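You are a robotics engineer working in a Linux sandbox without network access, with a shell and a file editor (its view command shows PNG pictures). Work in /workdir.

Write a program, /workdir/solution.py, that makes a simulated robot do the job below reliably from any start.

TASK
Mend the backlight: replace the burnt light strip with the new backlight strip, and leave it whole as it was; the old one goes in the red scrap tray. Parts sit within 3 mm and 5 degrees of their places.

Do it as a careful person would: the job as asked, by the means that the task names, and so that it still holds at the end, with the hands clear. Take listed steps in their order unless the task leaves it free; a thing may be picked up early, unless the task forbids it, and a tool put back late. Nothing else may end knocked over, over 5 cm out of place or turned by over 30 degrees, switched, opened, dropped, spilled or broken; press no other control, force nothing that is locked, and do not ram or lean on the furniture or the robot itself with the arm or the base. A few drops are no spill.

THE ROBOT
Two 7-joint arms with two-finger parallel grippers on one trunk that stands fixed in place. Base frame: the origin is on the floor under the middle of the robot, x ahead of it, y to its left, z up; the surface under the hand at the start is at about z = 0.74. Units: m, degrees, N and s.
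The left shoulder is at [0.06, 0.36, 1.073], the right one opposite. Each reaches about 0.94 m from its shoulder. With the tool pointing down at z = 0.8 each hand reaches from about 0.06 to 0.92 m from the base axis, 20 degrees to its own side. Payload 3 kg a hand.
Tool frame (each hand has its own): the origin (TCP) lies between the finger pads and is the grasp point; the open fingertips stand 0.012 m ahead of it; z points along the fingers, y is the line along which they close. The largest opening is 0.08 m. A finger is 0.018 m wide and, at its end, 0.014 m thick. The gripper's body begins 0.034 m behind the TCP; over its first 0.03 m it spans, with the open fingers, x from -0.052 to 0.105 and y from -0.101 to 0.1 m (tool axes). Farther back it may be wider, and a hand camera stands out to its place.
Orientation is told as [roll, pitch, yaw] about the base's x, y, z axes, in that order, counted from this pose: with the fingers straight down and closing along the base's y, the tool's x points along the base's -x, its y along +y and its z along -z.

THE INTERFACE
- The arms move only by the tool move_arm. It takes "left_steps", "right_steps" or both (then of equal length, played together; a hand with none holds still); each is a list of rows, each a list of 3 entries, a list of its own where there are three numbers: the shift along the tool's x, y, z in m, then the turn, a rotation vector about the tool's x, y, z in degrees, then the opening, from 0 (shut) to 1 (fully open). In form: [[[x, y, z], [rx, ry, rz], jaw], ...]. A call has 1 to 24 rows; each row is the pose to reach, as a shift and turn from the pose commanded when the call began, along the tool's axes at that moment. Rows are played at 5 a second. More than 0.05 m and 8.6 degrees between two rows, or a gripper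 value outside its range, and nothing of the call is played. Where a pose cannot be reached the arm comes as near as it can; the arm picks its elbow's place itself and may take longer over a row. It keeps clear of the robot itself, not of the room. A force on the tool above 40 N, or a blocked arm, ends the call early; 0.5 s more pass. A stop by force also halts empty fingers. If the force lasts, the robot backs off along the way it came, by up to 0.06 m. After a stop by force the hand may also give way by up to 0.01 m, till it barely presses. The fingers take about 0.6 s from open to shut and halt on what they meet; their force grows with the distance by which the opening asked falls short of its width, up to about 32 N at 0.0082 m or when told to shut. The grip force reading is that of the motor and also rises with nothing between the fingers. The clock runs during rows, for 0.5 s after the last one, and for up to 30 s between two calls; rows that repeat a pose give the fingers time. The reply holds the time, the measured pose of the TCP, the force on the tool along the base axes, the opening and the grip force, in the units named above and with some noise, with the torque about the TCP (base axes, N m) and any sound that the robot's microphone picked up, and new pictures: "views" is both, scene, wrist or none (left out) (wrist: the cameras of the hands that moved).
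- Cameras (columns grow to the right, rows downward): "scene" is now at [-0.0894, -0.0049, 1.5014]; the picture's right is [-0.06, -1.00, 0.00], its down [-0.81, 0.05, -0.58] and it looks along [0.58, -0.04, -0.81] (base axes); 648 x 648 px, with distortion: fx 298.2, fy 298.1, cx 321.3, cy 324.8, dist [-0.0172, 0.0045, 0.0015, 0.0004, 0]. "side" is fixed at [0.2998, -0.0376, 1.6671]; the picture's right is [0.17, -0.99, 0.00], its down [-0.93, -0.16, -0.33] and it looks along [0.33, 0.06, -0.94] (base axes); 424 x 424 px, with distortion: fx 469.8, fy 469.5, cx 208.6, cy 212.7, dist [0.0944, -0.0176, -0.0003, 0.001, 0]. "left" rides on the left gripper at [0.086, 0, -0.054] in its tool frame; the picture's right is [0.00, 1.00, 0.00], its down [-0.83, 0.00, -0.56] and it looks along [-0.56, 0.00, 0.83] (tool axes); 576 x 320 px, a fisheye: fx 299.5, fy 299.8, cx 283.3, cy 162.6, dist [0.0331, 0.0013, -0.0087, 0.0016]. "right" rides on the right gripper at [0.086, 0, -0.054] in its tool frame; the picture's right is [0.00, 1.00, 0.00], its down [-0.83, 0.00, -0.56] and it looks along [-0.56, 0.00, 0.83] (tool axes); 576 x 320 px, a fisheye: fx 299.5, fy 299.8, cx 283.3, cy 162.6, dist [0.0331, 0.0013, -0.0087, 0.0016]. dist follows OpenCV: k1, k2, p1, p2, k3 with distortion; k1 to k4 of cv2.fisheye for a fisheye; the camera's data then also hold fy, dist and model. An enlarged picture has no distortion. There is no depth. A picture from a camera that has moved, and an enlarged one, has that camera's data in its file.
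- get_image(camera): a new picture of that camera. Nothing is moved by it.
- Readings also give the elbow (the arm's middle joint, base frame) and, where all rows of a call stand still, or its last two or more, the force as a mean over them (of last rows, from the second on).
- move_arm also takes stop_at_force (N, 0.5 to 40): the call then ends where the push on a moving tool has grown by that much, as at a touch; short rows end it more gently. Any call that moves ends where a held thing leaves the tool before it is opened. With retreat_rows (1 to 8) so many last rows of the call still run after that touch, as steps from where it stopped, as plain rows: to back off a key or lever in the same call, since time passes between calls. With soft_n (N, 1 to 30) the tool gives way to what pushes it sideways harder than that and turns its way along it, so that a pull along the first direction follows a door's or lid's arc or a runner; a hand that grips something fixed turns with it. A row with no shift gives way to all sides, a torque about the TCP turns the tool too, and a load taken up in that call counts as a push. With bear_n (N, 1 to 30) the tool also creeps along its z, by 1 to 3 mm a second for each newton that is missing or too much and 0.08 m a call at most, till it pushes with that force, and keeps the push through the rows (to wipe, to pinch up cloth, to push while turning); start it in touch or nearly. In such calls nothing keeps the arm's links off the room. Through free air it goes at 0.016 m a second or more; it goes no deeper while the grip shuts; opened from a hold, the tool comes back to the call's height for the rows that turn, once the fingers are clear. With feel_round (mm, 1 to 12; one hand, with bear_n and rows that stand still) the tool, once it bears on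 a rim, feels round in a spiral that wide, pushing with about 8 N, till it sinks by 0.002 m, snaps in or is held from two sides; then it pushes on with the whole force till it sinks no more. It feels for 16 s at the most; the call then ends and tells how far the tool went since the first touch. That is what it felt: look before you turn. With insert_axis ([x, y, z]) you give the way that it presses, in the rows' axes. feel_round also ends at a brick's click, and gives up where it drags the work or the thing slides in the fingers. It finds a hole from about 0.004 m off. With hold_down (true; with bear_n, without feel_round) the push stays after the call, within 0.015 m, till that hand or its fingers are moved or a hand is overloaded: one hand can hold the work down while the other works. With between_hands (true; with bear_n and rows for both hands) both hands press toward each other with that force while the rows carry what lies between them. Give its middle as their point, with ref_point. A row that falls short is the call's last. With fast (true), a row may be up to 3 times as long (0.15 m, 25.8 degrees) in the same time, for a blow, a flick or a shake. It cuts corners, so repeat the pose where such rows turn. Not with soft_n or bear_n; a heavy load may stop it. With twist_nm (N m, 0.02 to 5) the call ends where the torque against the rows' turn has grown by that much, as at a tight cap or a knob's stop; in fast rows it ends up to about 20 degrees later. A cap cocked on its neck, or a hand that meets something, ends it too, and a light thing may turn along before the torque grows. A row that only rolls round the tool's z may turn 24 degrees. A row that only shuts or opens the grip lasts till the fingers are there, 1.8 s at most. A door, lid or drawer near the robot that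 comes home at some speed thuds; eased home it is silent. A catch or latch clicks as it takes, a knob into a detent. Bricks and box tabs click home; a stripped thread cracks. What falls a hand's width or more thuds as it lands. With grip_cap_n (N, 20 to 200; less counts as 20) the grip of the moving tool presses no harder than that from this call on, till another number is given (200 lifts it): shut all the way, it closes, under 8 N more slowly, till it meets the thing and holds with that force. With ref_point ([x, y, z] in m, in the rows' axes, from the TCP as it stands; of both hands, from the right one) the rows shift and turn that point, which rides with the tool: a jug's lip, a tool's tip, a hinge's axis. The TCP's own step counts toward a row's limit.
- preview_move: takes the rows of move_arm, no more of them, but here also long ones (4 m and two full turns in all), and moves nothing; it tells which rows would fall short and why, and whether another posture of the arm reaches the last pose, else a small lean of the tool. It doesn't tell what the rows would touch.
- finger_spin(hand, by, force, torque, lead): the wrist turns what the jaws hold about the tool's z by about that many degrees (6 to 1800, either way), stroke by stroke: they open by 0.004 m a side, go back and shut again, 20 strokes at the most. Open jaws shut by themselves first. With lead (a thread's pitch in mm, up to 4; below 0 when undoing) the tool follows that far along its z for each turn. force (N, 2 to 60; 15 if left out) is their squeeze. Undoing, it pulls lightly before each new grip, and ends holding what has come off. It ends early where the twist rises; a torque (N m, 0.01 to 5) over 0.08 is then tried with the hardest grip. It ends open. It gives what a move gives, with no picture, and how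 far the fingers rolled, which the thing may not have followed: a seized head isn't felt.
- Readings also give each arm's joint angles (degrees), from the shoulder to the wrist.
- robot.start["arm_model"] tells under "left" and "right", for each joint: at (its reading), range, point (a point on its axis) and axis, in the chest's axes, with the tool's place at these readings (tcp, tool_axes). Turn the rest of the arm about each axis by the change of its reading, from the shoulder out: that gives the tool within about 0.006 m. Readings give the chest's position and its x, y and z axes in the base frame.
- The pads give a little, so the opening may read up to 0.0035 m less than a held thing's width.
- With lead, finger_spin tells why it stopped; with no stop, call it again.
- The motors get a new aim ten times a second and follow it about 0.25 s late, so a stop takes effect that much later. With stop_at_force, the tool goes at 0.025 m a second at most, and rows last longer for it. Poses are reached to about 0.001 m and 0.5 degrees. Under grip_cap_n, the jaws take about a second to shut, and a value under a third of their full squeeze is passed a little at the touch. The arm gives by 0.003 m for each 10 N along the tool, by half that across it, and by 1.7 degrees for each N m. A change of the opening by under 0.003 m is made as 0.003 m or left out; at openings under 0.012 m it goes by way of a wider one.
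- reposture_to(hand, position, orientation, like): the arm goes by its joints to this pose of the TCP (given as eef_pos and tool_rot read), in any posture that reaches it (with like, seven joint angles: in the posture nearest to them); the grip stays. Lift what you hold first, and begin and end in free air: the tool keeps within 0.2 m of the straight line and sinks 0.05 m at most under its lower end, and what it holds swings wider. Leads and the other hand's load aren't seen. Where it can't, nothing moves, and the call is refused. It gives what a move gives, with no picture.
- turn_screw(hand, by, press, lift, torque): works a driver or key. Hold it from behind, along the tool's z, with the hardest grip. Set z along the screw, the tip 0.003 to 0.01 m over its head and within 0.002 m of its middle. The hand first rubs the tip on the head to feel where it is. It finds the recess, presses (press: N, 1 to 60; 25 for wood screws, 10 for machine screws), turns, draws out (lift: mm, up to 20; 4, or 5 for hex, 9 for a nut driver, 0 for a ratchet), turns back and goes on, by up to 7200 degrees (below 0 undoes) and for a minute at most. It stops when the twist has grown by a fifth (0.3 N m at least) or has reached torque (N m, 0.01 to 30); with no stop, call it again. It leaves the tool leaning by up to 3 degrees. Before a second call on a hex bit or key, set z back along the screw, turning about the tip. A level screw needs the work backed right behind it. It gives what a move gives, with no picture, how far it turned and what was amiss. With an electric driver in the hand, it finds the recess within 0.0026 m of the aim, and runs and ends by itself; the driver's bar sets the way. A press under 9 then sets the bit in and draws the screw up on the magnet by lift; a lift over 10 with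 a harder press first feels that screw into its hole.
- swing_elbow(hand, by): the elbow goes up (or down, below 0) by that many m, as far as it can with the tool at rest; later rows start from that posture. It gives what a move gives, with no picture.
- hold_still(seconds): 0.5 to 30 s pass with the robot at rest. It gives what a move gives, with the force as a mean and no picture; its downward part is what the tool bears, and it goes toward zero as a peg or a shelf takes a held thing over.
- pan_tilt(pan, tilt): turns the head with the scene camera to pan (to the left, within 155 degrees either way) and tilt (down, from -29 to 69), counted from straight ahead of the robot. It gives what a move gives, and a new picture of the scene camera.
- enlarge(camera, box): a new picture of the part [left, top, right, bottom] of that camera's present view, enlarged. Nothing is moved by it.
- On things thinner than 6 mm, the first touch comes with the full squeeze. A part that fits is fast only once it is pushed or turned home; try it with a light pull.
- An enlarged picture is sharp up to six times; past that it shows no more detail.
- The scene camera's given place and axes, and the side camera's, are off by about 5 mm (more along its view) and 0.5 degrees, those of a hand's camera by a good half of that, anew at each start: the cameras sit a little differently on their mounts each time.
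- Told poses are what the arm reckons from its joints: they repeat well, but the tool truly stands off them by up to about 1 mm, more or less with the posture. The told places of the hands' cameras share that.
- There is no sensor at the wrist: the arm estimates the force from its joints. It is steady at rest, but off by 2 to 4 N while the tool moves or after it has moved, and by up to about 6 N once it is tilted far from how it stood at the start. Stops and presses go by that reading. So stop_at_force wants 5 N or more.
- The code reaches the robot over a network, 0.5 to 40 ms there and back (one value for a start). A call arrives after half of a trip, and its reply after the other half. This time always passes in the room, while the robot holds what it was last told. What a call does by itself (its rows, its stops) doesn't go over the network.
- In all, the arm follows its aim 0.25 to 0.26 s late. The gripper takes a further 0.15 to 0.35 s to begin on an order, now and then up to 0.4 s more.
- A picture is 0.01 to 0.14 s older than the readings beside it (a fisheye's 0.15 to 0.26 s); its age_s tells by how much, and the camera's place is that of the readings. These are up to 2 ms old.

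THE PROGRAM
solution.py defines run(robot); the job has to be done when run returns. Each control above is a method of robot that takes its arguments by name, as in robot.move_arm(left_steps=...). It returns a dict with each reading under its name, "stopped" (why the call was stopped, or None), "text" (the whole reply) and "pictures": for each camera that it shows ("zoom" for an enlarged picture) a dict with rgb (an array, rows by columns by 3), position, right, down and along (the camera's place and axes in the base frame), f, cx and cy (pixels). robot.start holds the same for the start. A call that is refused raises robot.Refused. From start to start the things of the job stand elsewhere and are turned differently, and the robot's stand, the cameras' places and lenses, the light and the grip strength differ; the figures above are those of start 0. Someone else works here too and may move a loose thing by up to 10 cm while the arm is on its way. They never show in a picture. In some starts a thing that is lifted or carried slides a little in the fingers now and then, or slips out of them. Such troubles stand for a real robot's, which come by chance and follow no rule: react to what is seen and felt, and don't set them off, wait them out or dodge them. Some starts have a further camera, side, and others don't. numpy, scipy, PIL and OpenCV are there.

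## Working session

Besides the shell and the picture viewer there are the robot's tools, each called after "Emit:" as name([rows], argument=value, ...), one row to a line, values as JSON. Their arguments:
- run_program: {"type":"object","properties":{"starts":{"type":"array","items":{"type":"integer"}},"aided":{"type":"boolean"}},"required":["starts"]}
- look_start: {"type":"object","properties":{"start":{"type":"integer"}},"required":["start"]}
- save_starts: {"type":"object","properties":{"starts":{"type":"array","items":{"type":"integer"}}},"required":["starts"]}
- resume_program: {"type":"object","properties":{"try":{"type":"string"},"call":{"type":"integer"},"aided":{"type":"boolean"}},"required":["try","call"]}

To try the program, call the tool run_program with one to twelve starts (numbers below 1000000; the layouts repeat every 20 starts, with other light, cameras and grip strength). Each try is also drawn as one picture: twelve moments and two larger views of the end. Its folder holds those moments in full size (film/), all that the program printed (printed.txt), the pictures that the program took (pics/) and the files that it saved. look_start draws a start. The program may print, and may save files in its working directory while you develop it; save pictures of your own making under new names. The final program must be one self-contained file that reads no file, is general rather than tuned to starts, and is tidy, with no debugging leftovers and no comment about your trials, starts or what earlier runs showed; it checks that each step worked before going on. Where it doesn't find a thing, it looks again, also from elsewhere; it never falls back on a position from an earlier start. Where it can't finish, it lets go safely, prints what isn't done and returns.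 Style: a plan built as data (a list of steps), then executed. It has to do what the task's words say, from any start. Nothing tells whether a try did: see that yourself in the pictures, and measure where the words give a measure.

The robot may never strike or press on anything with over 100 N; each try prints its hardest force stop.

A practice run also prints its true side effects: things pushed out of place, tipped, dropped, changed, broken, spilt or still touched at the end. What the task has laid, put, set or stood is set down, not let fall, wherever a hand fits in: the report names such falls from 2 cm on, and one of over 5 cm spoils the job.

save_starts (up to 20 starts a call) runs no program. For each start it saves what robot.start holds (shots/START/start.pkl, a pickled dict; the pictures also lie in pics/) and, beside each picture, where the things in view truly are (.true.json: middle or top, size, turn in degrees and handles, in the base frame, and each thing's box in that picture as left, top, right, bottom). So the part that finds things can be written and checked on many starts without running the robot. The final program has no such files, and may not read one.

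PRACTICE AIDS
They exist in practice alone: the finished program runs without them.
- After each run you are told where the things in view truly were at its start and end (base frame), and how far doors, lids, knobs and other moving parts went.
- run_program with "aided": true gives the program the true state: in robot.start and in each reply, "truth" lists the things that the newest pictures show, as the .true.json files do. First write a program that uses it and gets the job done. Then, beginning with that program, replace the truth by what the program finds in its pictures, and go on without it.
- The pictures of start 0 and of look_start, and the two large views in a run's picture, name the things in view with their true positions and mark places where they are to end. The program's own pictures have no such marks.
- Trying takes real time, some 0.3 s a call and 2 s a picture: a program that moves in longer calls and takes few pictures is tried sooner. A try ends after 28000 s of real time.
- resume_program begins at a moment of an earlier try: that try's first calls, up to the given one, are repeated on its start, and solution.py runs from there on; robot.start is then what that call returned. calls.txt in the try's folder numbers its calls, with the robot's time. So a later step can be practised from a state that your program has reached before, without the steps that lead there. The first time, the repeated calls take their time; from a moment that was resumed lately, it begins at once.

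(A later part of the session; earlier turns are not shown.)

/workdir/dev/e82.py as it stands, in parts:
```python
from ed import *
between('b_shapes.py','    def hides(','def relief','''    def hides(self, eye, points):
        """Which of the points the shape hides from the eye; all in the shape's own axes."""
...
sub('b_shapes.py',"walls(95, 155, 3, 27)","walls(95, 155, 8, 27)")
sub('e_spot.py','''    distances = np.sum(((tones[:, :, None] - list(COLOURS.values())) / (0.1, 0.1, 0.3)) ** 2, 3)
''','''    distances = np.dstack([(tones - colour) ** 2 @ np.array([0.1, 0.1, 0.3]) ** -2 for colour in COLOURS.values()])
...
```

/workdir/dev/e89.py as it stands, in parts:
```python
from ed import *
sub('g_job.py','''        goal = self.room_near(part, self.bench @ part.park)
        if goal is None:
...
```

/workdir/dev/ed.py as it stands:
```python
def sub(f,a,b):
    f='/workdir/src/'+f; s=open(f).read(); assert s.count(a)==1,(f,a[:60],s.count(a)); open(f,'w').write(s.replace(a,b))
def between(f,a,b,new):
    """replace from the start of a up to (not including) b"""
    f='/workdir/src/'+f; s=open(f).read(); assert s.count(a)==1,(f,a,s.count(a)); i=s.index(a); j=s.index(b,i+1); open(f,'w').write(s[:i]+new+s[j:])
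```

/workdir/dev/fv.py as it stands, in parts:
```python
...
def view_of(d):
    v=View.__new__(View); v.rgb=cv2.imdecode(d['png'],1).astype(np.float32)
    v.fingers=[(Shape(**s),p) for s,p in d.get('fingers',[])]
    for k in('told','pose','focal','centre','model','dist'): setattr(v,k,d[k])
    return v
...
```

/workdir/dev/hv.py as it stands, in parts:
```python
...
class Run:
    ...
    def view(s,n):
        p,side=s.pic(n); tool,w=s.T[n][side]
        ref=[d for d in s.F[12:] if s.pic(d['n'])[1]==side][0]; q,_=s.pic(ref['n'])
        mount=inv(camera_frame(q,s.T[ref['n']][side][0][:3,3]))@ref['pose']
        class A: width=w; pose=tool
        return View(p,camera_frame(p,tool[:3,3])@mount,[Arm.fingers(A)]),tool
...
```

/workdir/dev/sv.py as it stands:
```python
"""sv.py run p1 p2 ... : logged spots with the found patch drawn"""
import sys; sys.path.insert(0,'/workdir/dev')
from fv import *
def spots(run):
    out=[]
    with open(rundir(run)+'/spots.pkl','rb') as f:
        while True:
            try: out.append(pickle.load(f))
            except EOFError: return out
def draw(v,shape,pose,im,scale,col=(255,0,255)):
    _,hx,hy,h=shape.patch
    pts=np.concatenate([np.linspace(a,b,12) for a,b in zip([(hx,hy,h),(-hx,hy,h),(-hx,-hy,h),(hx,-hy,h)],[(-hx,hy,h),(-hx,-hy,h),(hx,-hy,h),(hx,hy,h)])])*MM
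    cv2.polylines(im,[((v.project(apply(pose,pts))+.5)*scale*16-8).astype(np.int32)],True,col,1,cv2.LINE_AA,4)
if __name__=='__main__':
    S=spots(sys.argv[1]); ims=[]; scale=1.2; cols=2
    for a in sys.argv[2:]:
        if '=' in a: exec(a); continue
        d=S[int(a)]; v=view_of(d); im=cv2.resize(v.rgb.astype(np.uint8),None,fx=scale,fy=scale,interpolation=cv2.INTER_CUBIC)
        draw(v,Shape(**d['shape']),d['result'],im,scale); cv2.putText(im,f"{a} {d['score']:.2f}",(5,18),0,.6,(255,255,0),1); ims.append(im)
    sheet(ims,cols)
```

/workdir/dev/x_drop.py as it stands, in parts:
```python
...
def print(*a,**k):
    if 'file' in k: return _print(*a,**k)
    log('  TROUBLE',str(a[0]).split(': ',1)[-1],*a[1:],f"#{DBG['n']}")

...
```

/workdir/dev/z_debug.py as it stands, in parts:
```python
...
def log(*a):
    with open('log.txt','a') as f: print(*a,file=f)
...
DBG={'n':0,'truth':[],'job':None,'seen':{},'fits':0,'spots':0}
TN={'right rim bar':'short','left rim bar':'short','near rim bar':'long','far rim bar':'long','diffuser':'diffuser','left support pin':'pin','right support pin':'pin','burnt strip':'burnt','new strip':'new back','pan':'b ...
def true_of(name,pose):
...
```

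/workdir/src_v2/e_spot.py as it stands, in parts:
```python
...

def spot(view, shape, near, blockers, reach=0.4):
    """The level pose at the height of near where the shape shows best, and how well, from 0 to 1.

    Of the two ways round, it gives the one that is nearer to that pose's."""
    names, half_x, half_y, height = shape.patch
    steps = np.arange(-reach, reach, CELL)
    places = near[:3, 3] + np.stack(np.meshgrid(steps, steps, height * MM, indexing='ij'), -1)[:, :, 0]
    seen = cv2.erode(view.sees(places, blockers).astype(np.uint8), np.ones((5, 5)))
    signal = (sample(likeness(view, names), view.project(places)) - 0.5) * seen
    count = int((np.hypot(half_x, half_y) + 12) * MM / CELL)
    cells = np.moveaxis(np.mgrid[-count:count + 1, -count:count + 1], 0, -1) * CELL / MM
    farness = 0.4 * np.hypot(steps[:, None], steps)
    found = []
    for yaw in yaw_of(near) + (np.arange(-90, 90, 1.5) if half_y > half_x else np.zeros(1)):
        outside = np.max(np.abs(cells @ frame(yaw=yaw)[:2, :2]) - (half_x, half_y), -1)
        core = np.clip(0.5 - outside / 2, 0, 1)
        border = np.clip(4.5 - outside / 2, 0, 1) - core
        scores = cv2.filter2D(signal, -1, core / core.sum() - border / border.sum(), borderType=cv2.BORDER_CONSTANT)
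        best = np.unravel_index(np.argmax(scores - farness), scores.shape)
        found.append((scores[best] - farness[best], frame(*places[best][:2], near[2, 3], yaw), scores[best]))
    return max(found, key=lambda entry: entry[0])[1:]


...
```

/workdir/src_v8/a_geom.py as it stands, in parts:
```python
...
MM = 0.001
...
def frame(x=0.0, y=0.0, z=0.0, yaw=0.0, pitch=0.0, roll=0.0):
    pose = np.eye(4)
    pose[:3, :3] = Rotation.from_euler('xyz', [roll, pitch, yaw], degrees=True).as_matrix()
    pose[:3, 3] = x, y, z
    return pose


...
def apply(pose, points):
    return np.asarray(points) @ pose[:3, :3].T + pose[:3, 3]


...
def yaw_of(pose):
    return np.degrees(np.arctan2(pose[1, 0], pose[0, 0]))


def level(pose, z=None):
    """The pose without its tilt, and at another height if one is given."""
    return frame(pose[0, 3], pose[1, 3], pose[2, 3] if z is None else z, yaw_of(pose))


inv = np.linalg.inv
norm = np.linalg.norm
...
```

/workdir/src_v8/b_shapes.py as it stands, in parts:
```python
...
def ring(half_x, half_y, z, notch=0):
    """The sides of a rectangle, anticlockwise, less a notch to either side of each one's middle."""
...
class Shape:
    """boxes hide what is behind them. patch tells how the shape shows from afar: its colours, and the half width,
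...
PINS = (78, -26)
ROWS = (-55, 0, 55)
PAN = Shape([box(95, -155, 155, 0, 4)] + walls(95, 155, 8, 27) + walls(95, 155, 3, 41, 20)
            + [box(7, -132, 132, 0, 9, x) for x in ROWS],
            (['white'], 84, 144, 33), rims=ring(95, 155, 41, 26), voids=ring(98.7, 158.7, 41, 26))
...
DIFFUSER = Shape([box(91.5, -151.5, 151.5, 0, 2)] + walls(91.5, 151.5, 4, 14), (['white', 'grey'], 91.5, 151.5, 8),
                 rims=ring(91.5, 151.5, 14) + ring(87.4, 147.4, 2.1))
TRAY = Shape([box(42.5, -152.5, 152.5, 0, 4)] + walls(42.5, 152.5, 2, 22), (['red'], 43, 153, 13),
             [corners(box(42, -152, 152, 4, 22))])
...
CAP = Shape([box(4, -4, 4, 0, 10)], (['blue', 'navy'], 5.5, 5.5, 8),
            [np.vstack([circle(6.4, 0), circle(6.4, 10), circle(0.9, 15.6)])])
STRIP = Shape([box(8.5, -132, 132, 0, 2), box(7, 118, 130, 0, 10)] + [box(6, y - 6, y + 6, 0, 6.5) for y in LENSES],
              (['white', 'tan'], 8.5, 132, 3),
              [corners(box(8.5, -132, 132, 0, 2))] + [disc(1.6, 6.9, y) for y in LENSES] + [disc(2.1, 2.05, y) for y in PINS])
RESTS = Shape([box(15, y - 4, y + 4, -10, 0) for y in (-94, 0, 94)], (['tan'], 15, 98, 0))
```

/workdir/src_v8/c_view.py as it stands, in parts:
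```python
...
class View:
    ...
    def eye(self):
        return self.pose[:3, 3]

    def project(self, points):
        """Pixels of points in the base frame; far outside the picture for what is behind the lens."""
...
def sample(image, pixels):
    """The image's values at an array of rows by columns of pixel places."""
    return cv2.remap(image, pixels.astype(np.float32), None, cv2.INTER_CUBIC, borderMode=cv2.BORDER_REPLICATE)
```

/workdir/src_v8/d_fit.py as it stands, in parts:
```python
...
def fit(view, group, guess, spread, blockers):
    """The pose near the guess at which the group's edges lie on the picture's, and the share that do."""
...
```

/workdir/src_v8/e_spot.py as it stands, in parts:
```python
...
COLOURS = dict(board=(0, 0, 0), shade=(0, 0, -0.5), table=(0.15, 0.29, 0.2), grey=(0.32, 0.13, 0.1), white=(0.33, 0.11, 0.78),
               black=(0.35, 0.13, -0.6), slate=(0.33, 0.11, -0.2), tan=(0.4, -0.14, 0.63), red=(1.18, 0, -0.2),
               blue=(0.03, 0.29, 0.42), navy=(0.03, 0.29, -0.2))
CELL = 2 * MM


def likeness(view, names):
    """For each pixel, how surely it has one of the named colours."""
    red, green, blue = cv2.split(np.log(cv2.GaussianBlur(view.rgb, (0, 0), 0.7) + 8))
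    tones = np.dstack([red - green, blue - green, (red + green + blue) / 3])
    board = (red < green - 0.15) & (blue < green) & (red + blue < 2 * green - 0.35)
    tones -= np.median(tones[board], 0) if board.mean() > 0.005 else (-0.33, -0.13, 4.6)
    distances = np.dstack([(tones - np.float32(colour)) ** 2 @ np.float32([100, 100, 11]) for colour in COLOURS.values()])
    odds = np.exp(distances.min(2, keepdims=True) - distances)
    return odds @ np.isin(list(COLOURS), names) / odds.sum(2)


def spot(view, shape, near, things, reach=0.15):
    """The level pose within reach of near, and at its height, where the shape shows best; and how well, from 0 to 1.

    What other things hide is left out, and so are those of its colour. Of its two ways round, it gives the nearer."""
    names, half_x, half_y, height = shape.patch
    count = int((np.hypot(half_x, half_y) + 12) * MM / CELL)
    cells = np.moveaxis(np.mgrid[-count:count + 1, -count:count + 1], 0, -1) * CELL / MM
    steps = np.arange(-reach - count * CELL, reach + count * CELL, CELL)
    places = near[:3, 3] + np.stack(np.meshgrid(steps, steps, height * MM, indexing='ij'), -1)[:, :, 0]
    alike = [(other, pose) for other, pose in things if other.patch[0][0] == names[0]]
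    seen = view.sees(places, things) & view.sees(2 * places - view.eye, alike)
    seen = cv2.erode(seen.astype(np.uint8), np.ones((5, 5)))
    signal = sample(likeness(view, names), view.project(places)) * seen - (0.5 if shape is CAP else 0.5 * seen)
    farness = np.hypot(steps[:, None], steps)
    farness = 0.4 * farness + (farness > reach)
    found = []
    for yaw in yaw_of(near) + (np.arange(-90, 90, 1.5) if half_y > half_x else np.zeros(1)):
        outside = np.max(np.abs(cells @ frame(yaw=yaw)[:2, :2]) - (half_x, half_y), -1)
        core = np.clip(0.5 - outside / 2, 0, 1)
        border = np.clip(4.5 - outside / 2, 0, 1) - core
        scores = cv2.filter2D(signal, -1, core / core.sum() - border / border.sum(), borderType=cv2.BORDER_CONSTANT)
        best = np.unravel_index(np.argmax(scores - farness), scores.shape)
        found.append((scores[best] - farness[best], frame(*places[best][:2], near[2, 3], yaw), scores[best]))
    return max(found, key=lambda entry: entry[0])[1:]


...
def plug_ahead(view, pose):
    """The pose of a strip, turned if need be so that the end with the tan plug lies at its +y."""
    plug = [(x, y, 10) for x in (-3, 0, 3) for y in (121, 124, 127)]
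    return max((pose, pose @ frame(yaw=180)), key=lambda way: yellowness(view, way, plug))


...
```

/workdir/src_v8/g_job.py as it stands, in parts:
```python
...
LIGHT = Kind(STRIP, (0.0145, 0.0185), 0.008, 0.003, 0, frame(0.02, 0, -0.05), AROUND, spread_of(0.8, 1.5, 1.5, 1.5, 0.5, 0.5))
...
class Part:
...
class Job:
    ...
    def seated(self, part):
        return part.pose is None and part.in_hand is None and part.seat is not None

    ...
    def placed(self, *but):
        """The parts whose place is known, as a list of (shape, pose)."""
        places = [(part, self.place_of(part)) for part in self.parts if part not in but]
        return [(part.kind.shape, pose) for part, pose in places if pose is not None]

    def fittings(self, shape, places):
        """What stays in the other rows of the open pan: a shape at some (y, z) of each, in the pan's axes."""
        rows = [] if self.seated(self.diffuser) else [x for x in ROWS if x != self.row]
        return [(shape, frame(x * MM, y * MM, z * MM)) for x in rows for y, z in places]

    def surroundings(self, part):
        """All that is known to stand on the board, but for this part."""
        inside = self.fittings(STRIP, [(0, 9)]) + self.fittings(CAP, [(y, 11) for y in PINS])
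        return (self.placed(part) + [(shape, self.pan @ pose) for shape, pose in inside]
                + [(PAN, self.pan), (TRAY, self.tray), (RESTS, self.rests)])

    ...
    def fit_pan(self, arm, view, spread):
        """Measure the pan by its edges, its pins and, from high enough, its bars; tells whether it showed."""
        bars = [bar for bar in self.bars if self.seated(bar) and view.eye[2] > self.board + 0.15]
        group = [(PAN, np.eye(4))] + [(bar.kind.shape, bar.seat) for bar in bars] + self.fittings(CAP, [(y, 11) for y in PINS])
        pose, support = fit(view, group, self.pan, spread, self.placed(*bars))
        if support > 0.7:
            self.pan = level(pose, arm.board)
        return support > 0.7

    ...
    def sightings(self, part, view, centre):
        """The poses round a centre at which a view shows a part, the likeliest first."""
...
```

```bash
cd /workdir/dev && cat > e90.py <<'E'
from ed import *
sub('b_shapes.py',"TRAY = Shape(","SEATED_DIFFUSER = replace(DIFFUSER, rims=ring(91.5, 151.5, 14))\nTRAY = Shape(")
between('g_job.py','        """Measure the pan by its edges, its pins and','        if support > 0.7:','''        """Measure the pan by its edges, its pins and, from high enough, what closes it; tells whether it showed."""
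        parts = [part for part in self.bars + [self.diffuser] if self.seated(part) and view.eye[2] > self.board + 0.15]
        group = [(SEATED_DIFFUSER if part is self.diffuser else part.kind.shape, part.seat) for part in parts]
        group = [(PAN, np.eye(4))] + group + self.fittings(CAP, [(y, 11) for y in PINS])
        pose, support = fit(view, group, self.pan, spread, self.placed(*parts))
''')
E
python e90.py && cd .. && python lg.py 38 0 2 | cut -c1-2500; grep -n "spot\|DROP\|TRUE" runs/038_start0/log.txt | sed -n 18,60p | cut -c1-140
```

```text
##### runs/038_start0
 | surve  | calib r | calib l | find_  | -rrb | -lrb <DROP across 0.97 [-144,90,49] 0 #121 > <G [([-145,92,0],-1)> <TRUE [-143,92,-2] h 12 179.0 tilt 0 > <GR 0.0 -0.00 low -1.9 > | -nrb <#180 40Nl> <DROP down 0.89 [-144,-140,44] 0 #192 > <G [([-145,-141,0],0)> <TRUE [-144,-140,0] h 12 -90.0 tilt 0 > <GR 0.0 -0.00 low -1.0 > | -frb <DROP down 0.98 [-182,-30,44] 0 #270 > <G [([-182,-30,0],-1)> <TRUE [-181,-31,0] h 12 -90.0 tilt 0 > <GR 0.0 0.00 low -1.5 > | -d | find_  <ROW 0 > | -lsp | -rsp | scrap bs <DROP across 0.27 [-8,140,49] 39 #422 > <TRUE [-8,80,2] h 57 -70.0 tilt 11 > <is not to be seen. #457 > <TRUE [-8,80,2] h 57 -70.0 tilt 11 > <is not to be seen. #490 > <STOCK>  <G [([-104,-230,6],0)])> <TRUE [-98,-229,-2] h 16 -90.0 tilt 0 > <TRUE [-8,80,2] h 57 -70.0 tilt 11 > <is not to be seen. #554 > <TRUE [-8,80,2] h 57 -70.0 tilt 11 > <is not to be seen. #587 > <TRUE [-8,80,2] h 57 -70.0 tilt 11 > <is not to be seen. #620 > <TRUE [-8,80,2] h 57 -70.0 tilt 11 > <is not to be seen. #653 > <STOCK>  <G [([-102,-230,6],0)])> <TRUE [-98,-229,-2] h 16 -90.0 tilt 0 > <TRUE [-8,80,2] h 57 -70.0 tilt 11 > <is not to be seen. #717 > <TRUE [-8,80,2] h 57 -70.0 tilt 11 > <is not to be seen. #750 > <TRUE [-8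,80,2] h 57 -70.0 tilt 11 > <is not to be seen. #783 > <GAVE UP scrap the > | give_  | +ns <GR -45.0 -0.00 low -7.2 > <has to be laid straight first. #799 > <DROP up 0.76 [-30,226,74] 90 #803 > <G [([-28,239,43],-97)> <TRUE [-30,225,8] h 10 0.0 tilt 0 > <is not where it was. #814 > <STOCK>  <G [([-28,240,43],84)> <TRUE [-30,225,8] h 10 0.0 tilt 0 > <GR 30.0 -0.00 low -0.4 > <is not between fingers. #860 > <G [([-28,240,43],-97)> <TRUE [-30,225,8] h 10 0.0 tilt 0 > <is not where it was. #871 > <G [([-27,240,43],-97)> <TRUE [-30,225,8] h 10 0.0 tilt 0 > <is not where it was. #882 > <G [([-22,240,42],83)> <TRUE [-30,225,8] h 10 0.0 tilt 0 > <is not where it was. #893 > <STOCK>  <G [([-27,240,42],-97)> <TRUE [-30,225,8] h 10 0.0 tilt 0 > <is not where it was. #935 > <G [([-28,228,42],89)> <TRUE [-30,225,8] h 10 0.0 tilt 0 > <GR -30.0 0.00 low -30.4 > <is not between fingers. #953 > <G [([-25,227,42],89)> <TRUE [-30,225,8] h 10 0.0 tilt 0 > <GR -15.0 0.00 low -30.6 > <is not between fingers. #971 > <GAVE UP put in the > | give_  <Not done: put in ; put in ; put in ; put in diffuser; put in ; put in  #977> END 2183.3
##### runs/038_start2
 | surve  | calib r | calib l | find_  | -rrb | -lrb | -nrb | -frb | -d <DROP diffuser across 0.93 [40,-340,78] 0 #230 > <G diffuser [([37,-318,1],0)> <TRUE diffuser [38,-319,0] h 14 -90.0 tilt 0 > <GR 0.0 0.00 low -4.4 > <#255 40Nr> | find_  <ROW 0 > | -lsp | -rsp | scrap bs <DROP across 0.39 [-11,182,49] 51 #356 > <TRUE [-8,133,26] h 10 -67.0 tilt 0 > <is not to be seen. #389 > <TRUE [-8,133,26] h 10 -67.0 tilt 0 > <is not to be seen. #420 > <STOCK>  <G [([-100,-230,6],0)])> <TRUE [-98,-230,-1] h 16 -90.0 tilt 0 > <TRUE [-8,133,26] h 10 -67.0 tilt 0 > <is not to be seen. #482 > <TRUE [-8,133,26] h 10 -67.0 tilt 0 > <is not to be seen. #513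 > <TRUE [-8,133,26] h 10 -67.0 tilt 0 > <is not to be seen. #544 > <TRUE [-8,133,26] h 10 -67.0 tilt 0 > <is not to be seen. #575 > <STOCK>  <G [([-100,-230,6],0)])> <TRUE [-98,-230,-1] h 16 -90.0 tilt 0 > <TRUE [-8,133,26] h 10 -67.0 tilt 0 > <is not to be seen. #637 > <TRUE [-8,133,26] h 10 -67.0 tilt 0 > <is not to be seen. #668 > <TRUE [-8,133,26] h 10 -67.0 tilt 0 > <is not to be seen. #699 > <GAVE UP scrap the > | give_  | +ns <GR 15.0 -0.00 low 43.7 > <is not between fingers. #714 > <G [([-25,229,48],88)> <TRUE [-54,227,9] h 10 -1.0 tilt 0 > <is not where it was. #734 > <G [([-25,230,48],88)> <TRUE [-54,227,9] h 10 -1.0 tilt 0 > <GR 15.0 -0.00 low -5.5 > <is not between fingers. #758 > <STOCK>  <G [([-25,230,48],88)> <TRUE [-54,227,9] h 10 -1.0 tilt 0 > <is not where it was. #810 > <G [([-25,230,48],88)> <TRUE [-54,227,9] h 10 -1.0 tilt 0 > <is not where it was. #830 > <G [([-25,230,48],88)> <TRUE [-54,227,9] h 10 -1.0 tilt 0 > <GR 15.0 -0.00 low -1.5 > <is not between fingers. #854 > <G [([-25,230,47],88)> <TRUE [-54,227,9] h 10 -1.0 tilt 0 > <is not where it was. #875 > <STOCK>  <G [([-25,230,47],88)> <TRUE [-54,227,9] h 10 -1.0 tilt 0 > <GR 15.0 0.00 low -1.2 > <is not between fingers. #930 > <G [([-27,230,48],88)> <TRUE [-54,227,9] h 10 -1.0 tilt 0 > <is not where it was. #951 > <G [([-25,230,48],88)> <TRUE [-54,227,9] h 10 -1.0 tilt 0 > <is not where it was. #971 > <GAVE UP put in the > | give_  <Not done: put in ; put in ; put in ; put in diffuser; put in ; put in  #976> END 2308.5
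60:  TRUE near rim bar [-144, -140, 0] h 12 yaw -90.0 tilt 0 
73:  DROP far rim bar down 0.98 [-182, -30, 44] 0 #270
75:  spot long #278 p14 s=0.88 [0.0 0.0 0.0 | 0.00 0.00 -0.00] T(1,-0,-0 yaw 0 tilt 0)
76:  spot long #278 p15 s=0.83 [-6.0 4.0 0.0 | 0.00 0.00 -0.00] T(7,-4,-15 yaw 0 tilt 0)
77:  spot long #278 p16 s=0.78 [-12.0 9.9 0.0 | 0.00 0.00 -0.00] T(13,-10,-30 yaw 0 tilt 0)
78:  spot long #278 p17 s=0.71 [-18.1 17.9 0.0 | 0.00 0.00 -0.00] T(19,-18,-45 yaw 0 tilt 0)
81:  TRUE far rim bar [-181, -31, 0] h 12 yaw -90.0 tilt 0 
113:  spot tray #410 p18 s=0.81 [-4.0 10.0 0.0 | 0.00 0.00 0.00] T(1,1,-0 yaw 0 tilt 0)
116:  DROP burnt strip across 0.27 [-8, 140, 49] 39 #422
118:  spot tray #431 p19 s=0.85 [2.0 2.0 0.0 | 0.00 0.00 0.00] T(3,-1,-2 yaw 0 tilt 0)
119:  spot strip #434 p20 s=0.18 [26.3 6.9 0.0 | 0.00 0.00 49.50] T(-38,63,8 yaw 1 tilt 0)
120:  spot strip #434 p21 s=0.25 [35.6 84.6 0.0 | 0.00 0.00 51.00] T(4,-3,-7 yaw -0 tilt 0)
121:  spot strip #434 p22 s=0.25 [30.5 78.4 0.0 | 0.00 0.00 51.00] T(4,5,-22 yaw -0 tilt 0)
122:  spot strip #434 p23 s=0.42 [81.7 -121.2 0.0 | 0.00 0.00 -42.00] T(-76,-99,-38 yaw 3 tilt 0)
128:  spot strip #437 p24 s=0.29 [-144.5 38.2 0.0 | 0.00 0.00 -40.50] T(90,-79,7 yaw 1 tilt 0)
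129:  spot strip #437 p25 s=0.24 [-131.9 -31.6 0.0 | 0.00 0.00 -39.00] T(36,-33,-8 yaw -0 tilt 0)
130:  spot strip #437 p26 s=0.23 [-129.3 -28.5 0.0 | 0.00 0.00 -39.00] T(36,-37,-23 yaw -0 tilt 0)
131:  spot strip #437 p27 s=0.42 [102.3 -99.2 0.0 | 0.00 0.00 -42.00] T(-143,-48,-43 yaw 23 tilt 11)
137:  spot strip #440 p28 s=0.24 [34.9 20.5 0.0 | 0.00 0.00 51.00] T(-36,-73,8 yaw -0 tilt 0)
138:  spot strip #440 p29 s=0.34 [25.9 25.3 0.0 | 0.00 0.00 51.00] T(-26,-71,-7 yaw -0 tilt 0)
139:  spot strip #440 p30 s=0.29 [101.9 -109.2 0.0 | 0.00 0.00 60.00] T(-170,-15,-22 yaw -9 tilt 0)
140:  spot strip #440 p31 s=0.31 [100.6 -110.8 0.0 | 0.00 0.00 60.00] T(-170,-13,-37 yaw -9 tilt 0)
146:  spot strip #443 p32 s=0.25 [-86.2 109.4 0.0 | 0.00 0.00 -39.00] T(90,-51,7 yaw -0 tilt 0)
147:  spot strip #443 p33 s=0.20 [103.7 -56.4 0.0 | 0.00 0.00 -39.00] T(-52,-43,-8 yaw -0 tilt 0)
148:  spot strip #443 p34 s=0.41 [104.4 -106.1 0.0 | 0.00 0.00 -42.00] T(-84,-5,-23 yaw 3 tilt 0)
149:  spot strip #443 p35 s=0.44 [80.9 -112.7 0.0 | 0.00 0.00 -42.00] T(-70,15,-38 yaw 3 tilt 0)
155:  spot strip #446 p36 s=0.40 [38.8 -47.3 0.0 | 0.00 0.00 -42.00] T(-116,-129,7 yaw 3 tilt 0)
156:  spot strip #446 p37 s=0.40 [28.8 -46.9 0.0 | 0.00 0.00 -42.00] T(-108,-123,-8 yaw 3 tilt 0)
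157:  spot strip #446 p38 s=0.41 [14.8 -48.3 0.0 | 0.00 0.00 -42.00] T(-98,-113,-23 yaw 3 tilt 0)
158:  spot strip #446 p39 s=0.41 [0.7 -49.7 0.0 | 0.00 0.00 -42.00] T(-88,-103,-38 yaw 3 tilt 0)
164:  spot strip #449 p40 s=0.25 [-54.9 -48.1 0.0 | 0.00 0.00 -39.00] T(86,-69,7 yaw -0 tilt 0)
165:  spot strip #449 p41 s=0.19 [94.4 36.4 0.0 | 0.00 0.00 51.00] T(48,-3,-7 yaw -0 tilt 0)
166:  spot strip #449 p42 s=0.20 [114.7 4.3 0.0 | 0.00 0.00 48.00] T(12,9,-22 yaw 3 tilt 0)
167:  spot strip #449 p43 s=0.23 [106.5 0.7 0.0 | 0.00 0.00 48.00] T(16,17,-37 yaw 3 tilt 0)
173:  spot strip #452 p44 s=0.22 [-31.0 -59.9 0.0 | 0.00 0.00 51.00] T(-36,-149,8 yaw -0 tilt 0)
174:  spot strip #452 p45 s=0.23 [-36.2 -50.5 0.0 | 0.00 0.00 49.50] T(-26,-153,-7 yaw 1 tilt 0)
175:  spot strip #452 p46 s=0.19 [130.6 1.7 0.0 | 0.00 0.00 24.00] T(-122,-299,-22 yaw 27 tilt 0)
176:  spot strip #452 p47 s=0.19 [116.0 5.9 0.0 | 0.00 0.00 24.00] T(-108,-293,-37 yaw 27 tilt 0)
182:  spot strip #457 p48 s=0.27 [-66.0 134.1 0.0 | 0.00 0.00 -39.00] T(90,97,7 yaw -0 tilt 0)
183:  spot strip #457 p49 s=0.20 [5.6 0.6 0.0 | 0.00 0.00 51.00] T(-50,155,-8 yaw -0 tilt 0)
184:  spot strip #457 p50 s=0.26 [134.5 -66.2 0.0 | 0.00 0.00 -40.50] T(-82,125,-23 yaw 1 tilt 0)
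185:  spot strip #457 p51 s=0.28 [145.5 -33.8 0.0 | 0.00 0.00 -42.00] T(-70,93,-38 yaw 3 tilt 0)
191:  TRUE burnt strip [-8, 80, 2] h 57 yaw -70.0 tilt 11 
```

```bash
cd /workdir && grep -n "spot\|DROP\|TRUE" runs/038_start2/log.txt | sed -n 10,36p | cut -c1-140; python dev/sv.py 38:2 12 13 16 20 24 28
```

```text
54:  spot diffuser #236 p8 s=0.76 [-8.0 12.0 0.0 | 0.00 0.00 0.00] T(6,9,-30 yaw 0 tilt 0)
55:  spot diffuser #236 p9 s=0.67 [-16.0 34.0 0.0 | 0.00 0.00 1.50] T(14,-13,-45 yaw -1 tilt 0)
59:  TRUE diffuser [38, -319, 0] h 14 yaw -90.0 tilt 0 
89:  spot tray #344 p10 s=0.76 [-10.0 2.0 0.0 | 0.00 0.00 0.00] T(-1,3,0 yaw 0 tilt 0)
92:  DROP burnt strip across 0.39 [-11, 182, 49] 51 #356
94:  spot tray #365 p11 s=0.78 [0.0 -0.0 0.0 | 0.00 0.00 0.00] 
95:  spot strip #368 p12 s=0.24 [-33.4 -6.6 0.0 | 0.00 0.00 -25.50] T(19,-18,26 yaw -2 tilt 0)
96:  spot strip #368 p13 s=0.23 [-26.5 -8.7 0.0 | 0.00 0.00 -25.50] T(13,-22,11 yaw -2 tilt 0)
97:  spot strip #368 p14 s=0.24 [25.5 41.5 0.0 | 0.00 0.00 39.00] T(-3,-2,-21 yaw 0 tilt 0)
98:  spot strip #368 p15 s=0.26 [27.4 45.6 0.0 | 0.00 0.00 39.00] T(-1,-6,-36 yaw 0 tilt 0)
104:  spot strip #371 p16 s=0.24 [-26.6 -24.3 0.0 | 0.00 0.00 -27.00] T(1,-12,26 yaw -1 tilt 0)
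105:  spot strip #371 p17 s=0.24 [-27.9 -22.8 0.0 | 0.00 0.00 -27.00] T(3,-12,11 yaw -1 tilt 0)
106:  spot strip #371 p18 s=0.23 [-32.5 -26.6 0.0 | 0.00 0.00 -27.00] T(3,-6,-4 yaw -1 tilt 0)
107:  spot strip #371 p19 s=0.21 [-32.0 -20.9 0.0 | 0.00 0.00 -27.00] T(7,-10,-19 yaw -1 tilt 0)
113:  spot strip #374 p20 s=0.24 [-4.5 -16.6 0.0 | 0.00 0.00 39.00] T(-29,-62,9 yaw 0 tilt 0)
114:  spot strip #374 p21 s=0.34 [-4.0 -11.0 0.0 | 0.00 0.00 39.00] T(-25,-66,-6 yaw 0 tilt 0)
115:  spot strip #374 p22 s=0.26 [-55.3 -27.1 0.0 | 0.00 0.00 39.00] T(-5,-16,-21 yaw 0 tilt 0)
116:  spot strip #374 p23 s=0.25 [-41.5 -31.3 0.0 | 0.00 0.00 39.00] T(-17,-24,-36 yaw 0 tilt 0)
122:  spot strip #377 p24 s=0.26 [58.5 58.1 0.0 | 0.00 0.00 -25.50] T(11,-10,26 yaw -2 tilt 0)
123:  spot strip #377 p25 s=0.26 [60.7 52.1 0.0 | 0.00 0.00 -25.50] T(5,-8,11 yaw -2 tilt 0)
124:  spot strip #377 p26 s=0.24 [61.1 42.1 0.0 | 0.00 0.00 -25.50] T(-3,-2,-4 yaw -2 tilt 0)
125:  spot strip #377 p27 s=0.22 [61.8 35.0 0.0 | 0.00 0.00 -25.50] T(-9,2,-19 yaw -2 tilt 0)
131:  spot strip #380 p28 s=0.39 [-70.2 -132.2 0.0 | 0.00 0.00 -49.50] T(-112,-45,8 yaw -1 tilt 0)
132:  spot strip #380 p29 s=0.42 [-71.5 -130.6 0.0 | 0.00 0.00 -49.50] T(-110,-45,-7 yaw -1 tilt 0)
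133:  spot strip #380 p30 s=0.43 [-72.8 -129.1 0.0 | 0.00 0.00 -49.50] T(-108,-45,-22 yaw -1 tilt 0)
134:  spot strip #380 p31 s=0.45 [-75.6 -128.8 0.0 | 0.00 0.00 -49.50] T(-106,-43,-37 yaw -1 tilt 0)
142:  spot strip #383 p32 s=0.33 [-114.5 -78.0 0.0 | 0.00 0.00 -51.00] T(88,-45,8 yaw 0 tilt 0)
```

View /workdir/v/a.png

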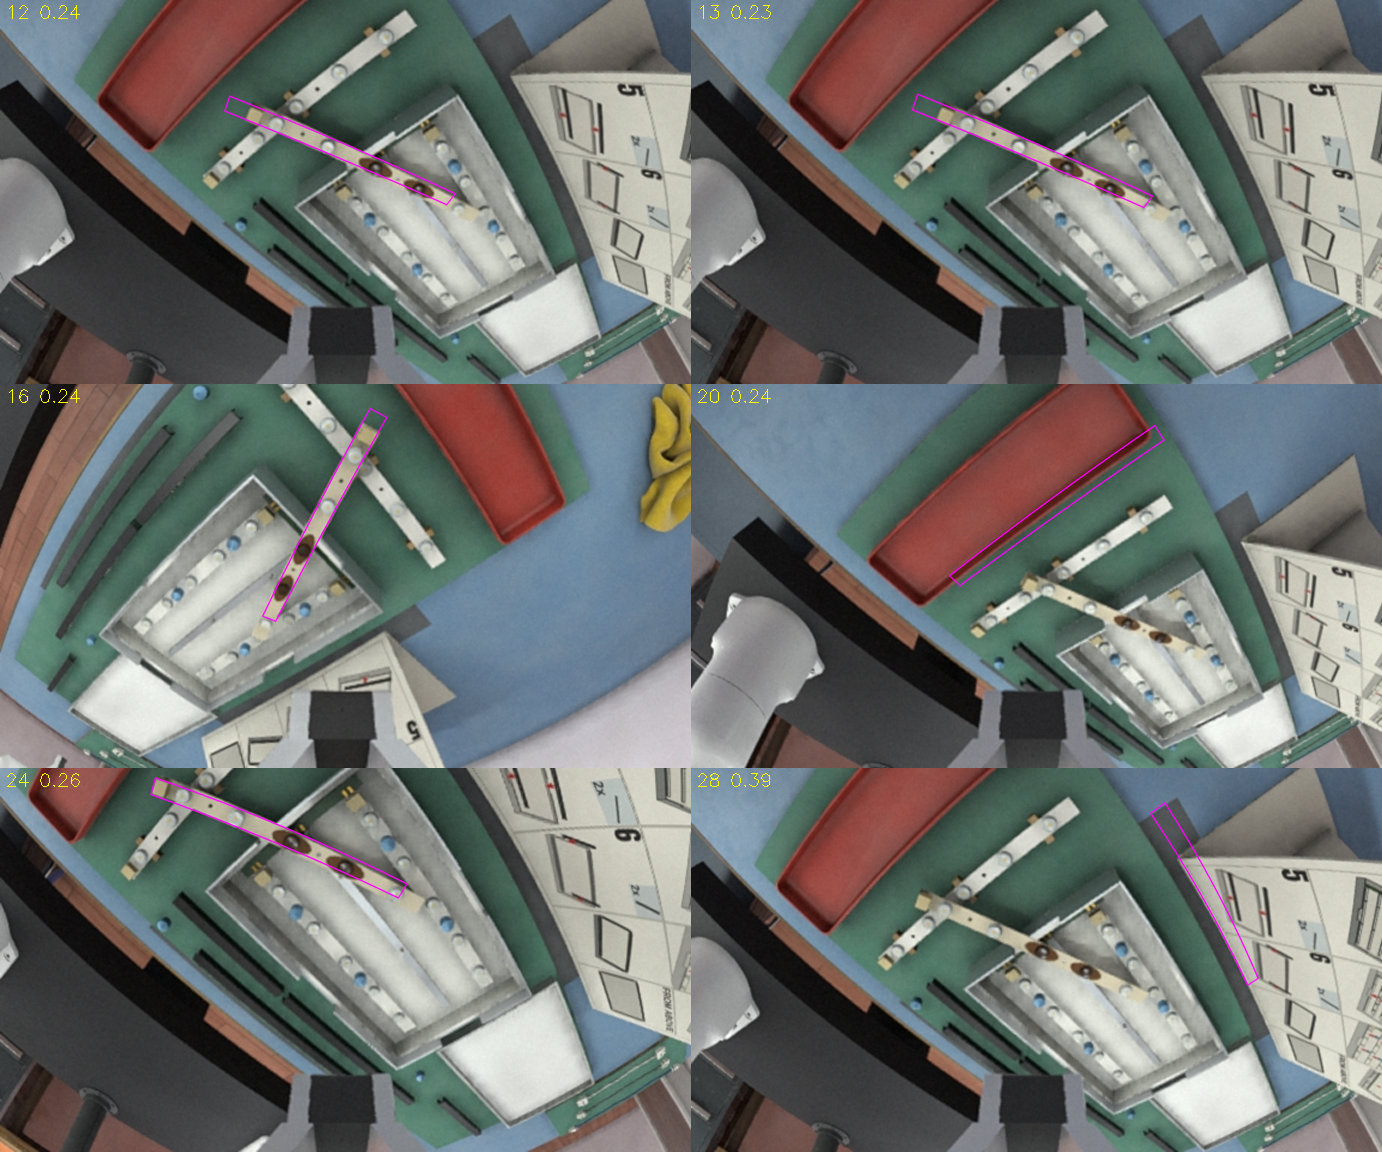

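```bash
cd /workdir && cat > dev/t53.py <<'E'
import sys; sys.path.insert(0,'/workdir/dev')
from sv import *
np.set_printoptions(precision=2,suppress=True,linewidth=200)
def tones(view):
    red, green, blue = cv2.split(np.log(cv2.GaussianBlur(view.rgb, (0, 0), 0.7) + 8))
    t = np.dstack([red - green, blue - green, (red + green + blue) / 3])
    board = (red < green - 0.15) & (blue < green) & (red + blue < 2 * green - 0.35)
    return t-np.median(t[board], 0)
for r in (33,34,38):
  for d in sorted(glob.glob(f'/workdir/runs/{r:03d}_*')):
    S=spots(f"{r}:{d.split('start')[1]}")
    out=[]
    for k,e in enumerate(S):
        if e['shape']['patch'][1]==8.5 and e['score']>.45:
            t=[t for t in e['truth'] if 'burnt' in t['name'] and not t.get('old')]
            isb=bool(t) and norm(np.array(t[0]['centre'][:2])-e['result'][:2,3])<.01
            if any(o[0]==isb for o in out): continue
            v=view_of(e); T=tones(v); p=plug_ahead(v,e['result'])
            f=lambda pts:np.median(sample(T.astype(np.float32),v.project(apply(p,np.array([pts])*MM)))[0],0)
            out.append((isb,f([(x,y,2) for x in (-4,4) for y in (20,26,32,70,86)]),*([f([(x,y+dy,2) for x in (-3,0,3) for dy in (-11,11)]) for y in (0,-52)] if isb else [])))
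    print(d[-11:],*[x for o in out for x in o[1:]])
E
python dev/t53.py
```

```text
033_start31 [0.32 0.09 0.64] [ 0.37 -0.    0.65] [ 0.61 -0.2  -0.31] [ 0.62 -0.2  -0.33]
033_start32 [0.33 0.09 0.72] [ 0.36 -0.01  0.68] [ 0.61 -0.18 -0.31] [ 0.61 -0.19 -0.37]
033_start33 [0.33 0.09 0.71] [ 0.36 -0.    0.67] [ 0.63 -0.21 -0.36] [ 0.63 -0.21 -0.38]
033_start34 [0.32 0.1  0.63] [0.36 0.   0.65] [ 0.62 -0.22 -0.33] [ 0.62 -0.22 -0.36]
033_start35 [0.33 0.11 0.72] [ 0.37 -0.    0.66] [ 0.62 -0.23 -0.33] [ 0.63 -0.22 -0.36]
033_start36 [0.32 0.1  0.62] [ 0.36 -0.    0.66] [ 0.61 -0.2  -0.33] [ 0.6  -0.22 -0.38]
033_start37 [0.33 0.09 0.82] [ 0.36 -0.01  0.68] [ 0.62 -0.2  -0.32] [ 0.6  -0.2  -0.34]
033_start38 [0.32 0.09 0.7 ] [ 0.36 -0.    0.63] [ 0.62 -0.2  -0.31] [ 0.63 -0.21 -0.37]
033_start39 [0.32 0.09 0.72] [ 0.36 -0.01  0.66] [ 0.62 -0.21 -0.32] [ 0.62 -0.21 -0.37]
033_start40 [0.33 0.09 0.61] [ 0.36 -0.    0.66] [ 0.62 -0.21 -0.34] [ 0.59 -0.22 -0.38]
/034_start0 [0.32 0.09 0.63]
/034_start1 [0.33 0.09 0.67]
/034_start2 [0.33 0.09 0.77] [ 0.36 -0.01  0.63] [ 0.62 -0.21 -0.37] [ 0.62 -0.21 -0.35]
/034_start3 [0.32 0.09 0.65] [ 0.37 -0.01  0.52] [ 0.6  -0.17 -0.37] [ 0.36 -0.    0.54]
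/034_start4 [0.33 0.1  0.71] [ 0.36 -0.    0.66] [ 0.6  -0.2  -0.33] [ 0.62 -0.2  -0.36]
/034_start5 [0.33 0.08 0.68]
/034_start6 [0.33 0.1  0.77] [ 0.37 -0.    0.64] [ 0.64 -0.23 -0.33] [ 0.64 -0.25 -0.37]
/034_start7 [0.33 0.09 0.72] [0.36 0.   0.63] [ 0.61 -0.22 -0.35] [ 0.63 -0.19 -0.41]
/034_start8 [0.34 0.09 0.74] [ 0.36 -0.    0.63] [ 0.62 -0.21 -0.34] [ 0.61 -0.2  -0.38]
/034_start9 [0.33 0.1  0.77]
/038_start0 [0.32 0.09 0.7 ]
/038_start1 [0.33 0.09 0.67] [ 0.37 -0.    0.62] [ 0.62 -0.21 -0.36] [ 0.62 -0.21 -0.39]
038_start11 [0.33 0.07 0.64]
038_start13 [0.33 0.09 0.66] [ 0.36 -0.01  0.67] [ 0.62 -0.21 -0.34] [ 0.63 -0.21 -0.34]
038_start16 [0.33 0.1  0.72] [ 0.36 -0.01  0.7 ] [ 0.63 -0.2  -0.31] [ 0.63 -0.22 -0.37]
038_start18 [0.32 0.09 0.7 ] [ 0.37 -0.01  0.63] [ 0.62 -0.2  -0.38] [ 0.61 -0.19 -0.38]
/038_start2 [0.33 0.09 0.76]
/038_start5 [0.33 0.08 0.7 ] [ 0.36 -0.    0.62] [ 0.61 -0.21 -0.33] [ 0.62 -0.22 -0.37]
/038_start7 [0.33 0.09 0.72] [ 0.37 -0.    0.69] [ 0.61 -0.21 -0.32] [ 0.62 -0.23 -0.39]
/038_start9 [0.33 0.1  0.77] [ 0.36 -0.    0.66] [ 0.62 -0.2  -0.32] [ 0.62 -0.2  -0.37]
```

```bash
cd /workdir/dev && cat > e91.py <<'E'
from ed import *
sub('b_shapes.py',"RESTS = Shape(","BURNT_STRIP = replace(STRIP, patch=(['cream', 'tan', 'brown'], 8.5, 132, 3))\nRESTS = Shape(")
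sub('e_spot.py',"""               blue=(0.03, 0.29, 0.42), navy=(0.03, 0.29, -0.2))
""","""               blue=(0.03, 0.29, 0.42), navy=(0.03, 0.29, -0.2))
SCORCHES = dict(cream=(0.36, -0.01, 0.65), brown=(0.62, -0.21, -0.34))       # told from the others only when sought
""")
between('e_spot.py',"    distances = np.dstack(","\n\ndef spot(","""    palette = {**COLOURS, **{name: SCORCHES[name] for name in names if name in SCORCHES}}
    distances = np.dstack([(tones - np.float32(colour)) ** 2 @ np.float32([100, 100, 11]) for colour in palette.values()])
    odds = np.exp(distances.min(2, keepdims=True) - distances)
    return odds @ np.isin(list(palette), names) / odds.sum(2)
""")
E
python e91.py; cd ..; cat > dev/t54.py <<'E'
"""offline sightings for astray strips"""
import sys; sys.path.insert(0,'/workdir/dev')
from sv import *
from multiprocessing import Pool
cv2.setNumThreads(1)
np.set_printoptions(precision=2,suppress=True,linewidth=200)
def job_for(e,shape):
    things=[(Shape(**s),p) for s,p in e['blockers']]
    j=Job.__new__(Job); j.pan=j.bench=things[-3][1]; j.caps=[]; j.diffuser=None
    j.surroundings=lambda part:things
    j.placed=lambda *b:[t for t in things[:-3] if not(abs(apply(inv(j.pan),t[1][:3,3])[0])<.06 and abs(apply(inv(j.pan),t[1][:3,3])[1])<.1 and t[1][2,3]<j.pan[2,3]+.012)]
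    return j
def one(a):
    run,k=a; e=spots(run)[k]; v=view_of(e)
    things=e['blockers']; 
    row=[x for x in ROWS if not any(abs(apply(inv(things[-3][1]),p[:3,3])[0]-x*MM)<.002 and abs(apply(inv(things[-3][1]),p[:3,3])[1])<.002 and s['patch'][1]==8.5 for s,p in things)]
    j=job_for(e,None)
    other=[p for s,p in things if s['patch'][1]==8.5 and norm(apply(inv(j.pan),p[:3,3])[:2]-(-.03,.225))<.12]
    burnt=bool(other) and norm(apply(inv(j.pan),other[0][:3,3])[:2]-(-.03,.225))<.06 and k<BK.get(run,1e9)
    t=[t for t in e['truth'] if ('burnt' if burnt else 'new back') in t['name']][0]
    part=Part('s',replace(LIGHT,shape=BURNT_STRIP) if burnt else LIGHT,None,np.eye(4),frame(row[0]*MM,0,.009)); part.pose=e['near']
    sc=[spot(v,part.kind.shape,level(e['near'],j.board+h),j.surroundings(part)) for h in (0,.015,.03,.045)]
    ps=j.sightings(part,v,e['near'])
    err=lambda p:np.r_[(np.array(t['centre'][:2])-p[:2,3])*1e3,(t['yaw']-yaw_of(p))%180-90]
    return f"{run} {k} {'B' if burnt else 'N'} tilt {t['tilt']} old={e['score']:.2f} "+' '.join(f'{s:.2f}/{norm(err(p)[:2]):.0f}' for p,s in sc)+(f" -> {np.round(err(ps[0]))} z={(ps[0][2,3]-j.board)*1e3:.0f} roll {np.degrees(np.arcsin(ps[0][2,1])):.0f}" if ps else ' -> none')
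BK={}
jobs=[]
for r in (34,38):
  for d in sorted(glob.glob(f'/workdir/runs/{r:03d}_*')):
    run=f"{r}:{d.split('start')[1]}"; S=spots(run)
    ks=[k for k,e in enumerate(S) if e['shape']['patch'][1]==8.5 and len(e['blockers'])>4 and abs(e['near'][2,3]-e['blockers'][-3][1][2,3])<.002]
    jobs+=[(run,k) for k in ks[:8]]
with Pool(2) as p:
    for r in p.imap(one,jobs): print(r)
E
time python dev/t54.py
```

```text
34:1 24 B tilt 0 old=0.24 0.24/102 0.44/3 0.42/10 0.40/18 -> [-0.  1. -0.] z=9 roll 0
34:1 29 B tilt 0 old=0.24 0.24/101 0.46/4 0.45/10 0.43/17 -> [-0.  0.  0.] z=9 roll 0
34:1 56 B tilt 0 old=0.24 0.24/102 0.44/4 0.43/10 0.41/17 -> [-0.  0. -0.] z=9 roll 0
34:1 61 B tilt 0 old=0.24 0.24/102 0.47/4 0.46/9 0.44/17 -> [-1.  0. -0.] z=9 roll 0
34:1 66 B tilt 0 old=0.23 0.24/101 0.45/4 0.44/10 0.42/17 -> [-0.  0. -0.] z=9 roll 0
34:1 71 B tilt 0 old=0.23 0.24/101 0.47/4 0.45/9 0.43/17 -> [-1. -1.  0.] z=9 roll -0
34:1 98 B tilt 0 old=0.24 0.24/102 0.46/4 0.46/9 0.43/17 -> none
34:1 102 B tilt 0 old=0.27 0.27/145 0.35/1 0.35/6 0.33/1 -> [-0.  0.  0.] z=9 roll 0
34:3 68 B tilt 0 old=0.24 0.24/68 0.51/17 0.60/17 0.59/21 -> [ 6.  0. -0.] z=4 roll -0
34:3 73 B tilt 0 old=0.24 0.24/46 0.57/6 0.61/14 0.61/18 -> [-6. -0. -1.] z=4 roll 2
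34:3 99 N tilt 0 old=0.24 0.24/374 0.63/342 0.61/348 0.58/355 -> [  34. -336.   90.] z=4 roll 1
34:5 8 B tilt 0 old=0.23 0.23/102 0.46/4 0.45/10 0.43/19 -> [ 0.  0. -1.] z=9 roll -0
34:5 13 B tilt 0 old=0.23 0.23/100 0.46/4 0.44/10 0.42/19 -> [ 0. -0.  0.] z=9 roll 0
34:5 40 B tilt 0 old=0.23 0.23/100 0.46/4 0.45/12 0.44/19 -> [-0. -1.  0.] z=9 roll 0
34:5 45 B tilt 0 old=0.23 0.23/102 0.47/4 0.45/10 0.42/18 -> none
34:5 50 B tilt 0 old=0.23 0.23/102 0.47/4 0.45/10 0.43/18 -> [ 0.  0. -0.] z=9 roll 1
34:5 55 B tilt 0 old=0.23 0.23/102 0.46/5 0.45/10 0.42/17 -> [ 0. -0.  0.] z=9 roll 0
34:5 78 B tilt 0 old=0.23 0.23/102 0.47/4 0.46/10 0.43/18 -> [ 0. -0.  0.] z=9 roll 0multiprocessing.pool.RemoteTraceback: 
"""
Traceback (most recent call last):
  File "/workdir/dev/t54.py", line 21, in one
    part=Part('s',replace(LIGHT,shape=BURNT_STRIP) if burnt else LIGHT,None,np.eye(4),frame(row[0]*MM,0,.009)); part.pose=e['near']
                                                                                            ~~~^^^
IndexError: list index out of range
"""

The above exception was the direct cause of the following exception:

Traceback (most recent call last):
  File "/workdir/dev/t54.py", line 34, in <module>
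    for r in p.imap(one,jobs): print(r)
             ~~~~~~^^^^^^^^^^
IndexError: list index out of range

real	2m14.416s
user	4m24.077s
sys	0m1.166s
```

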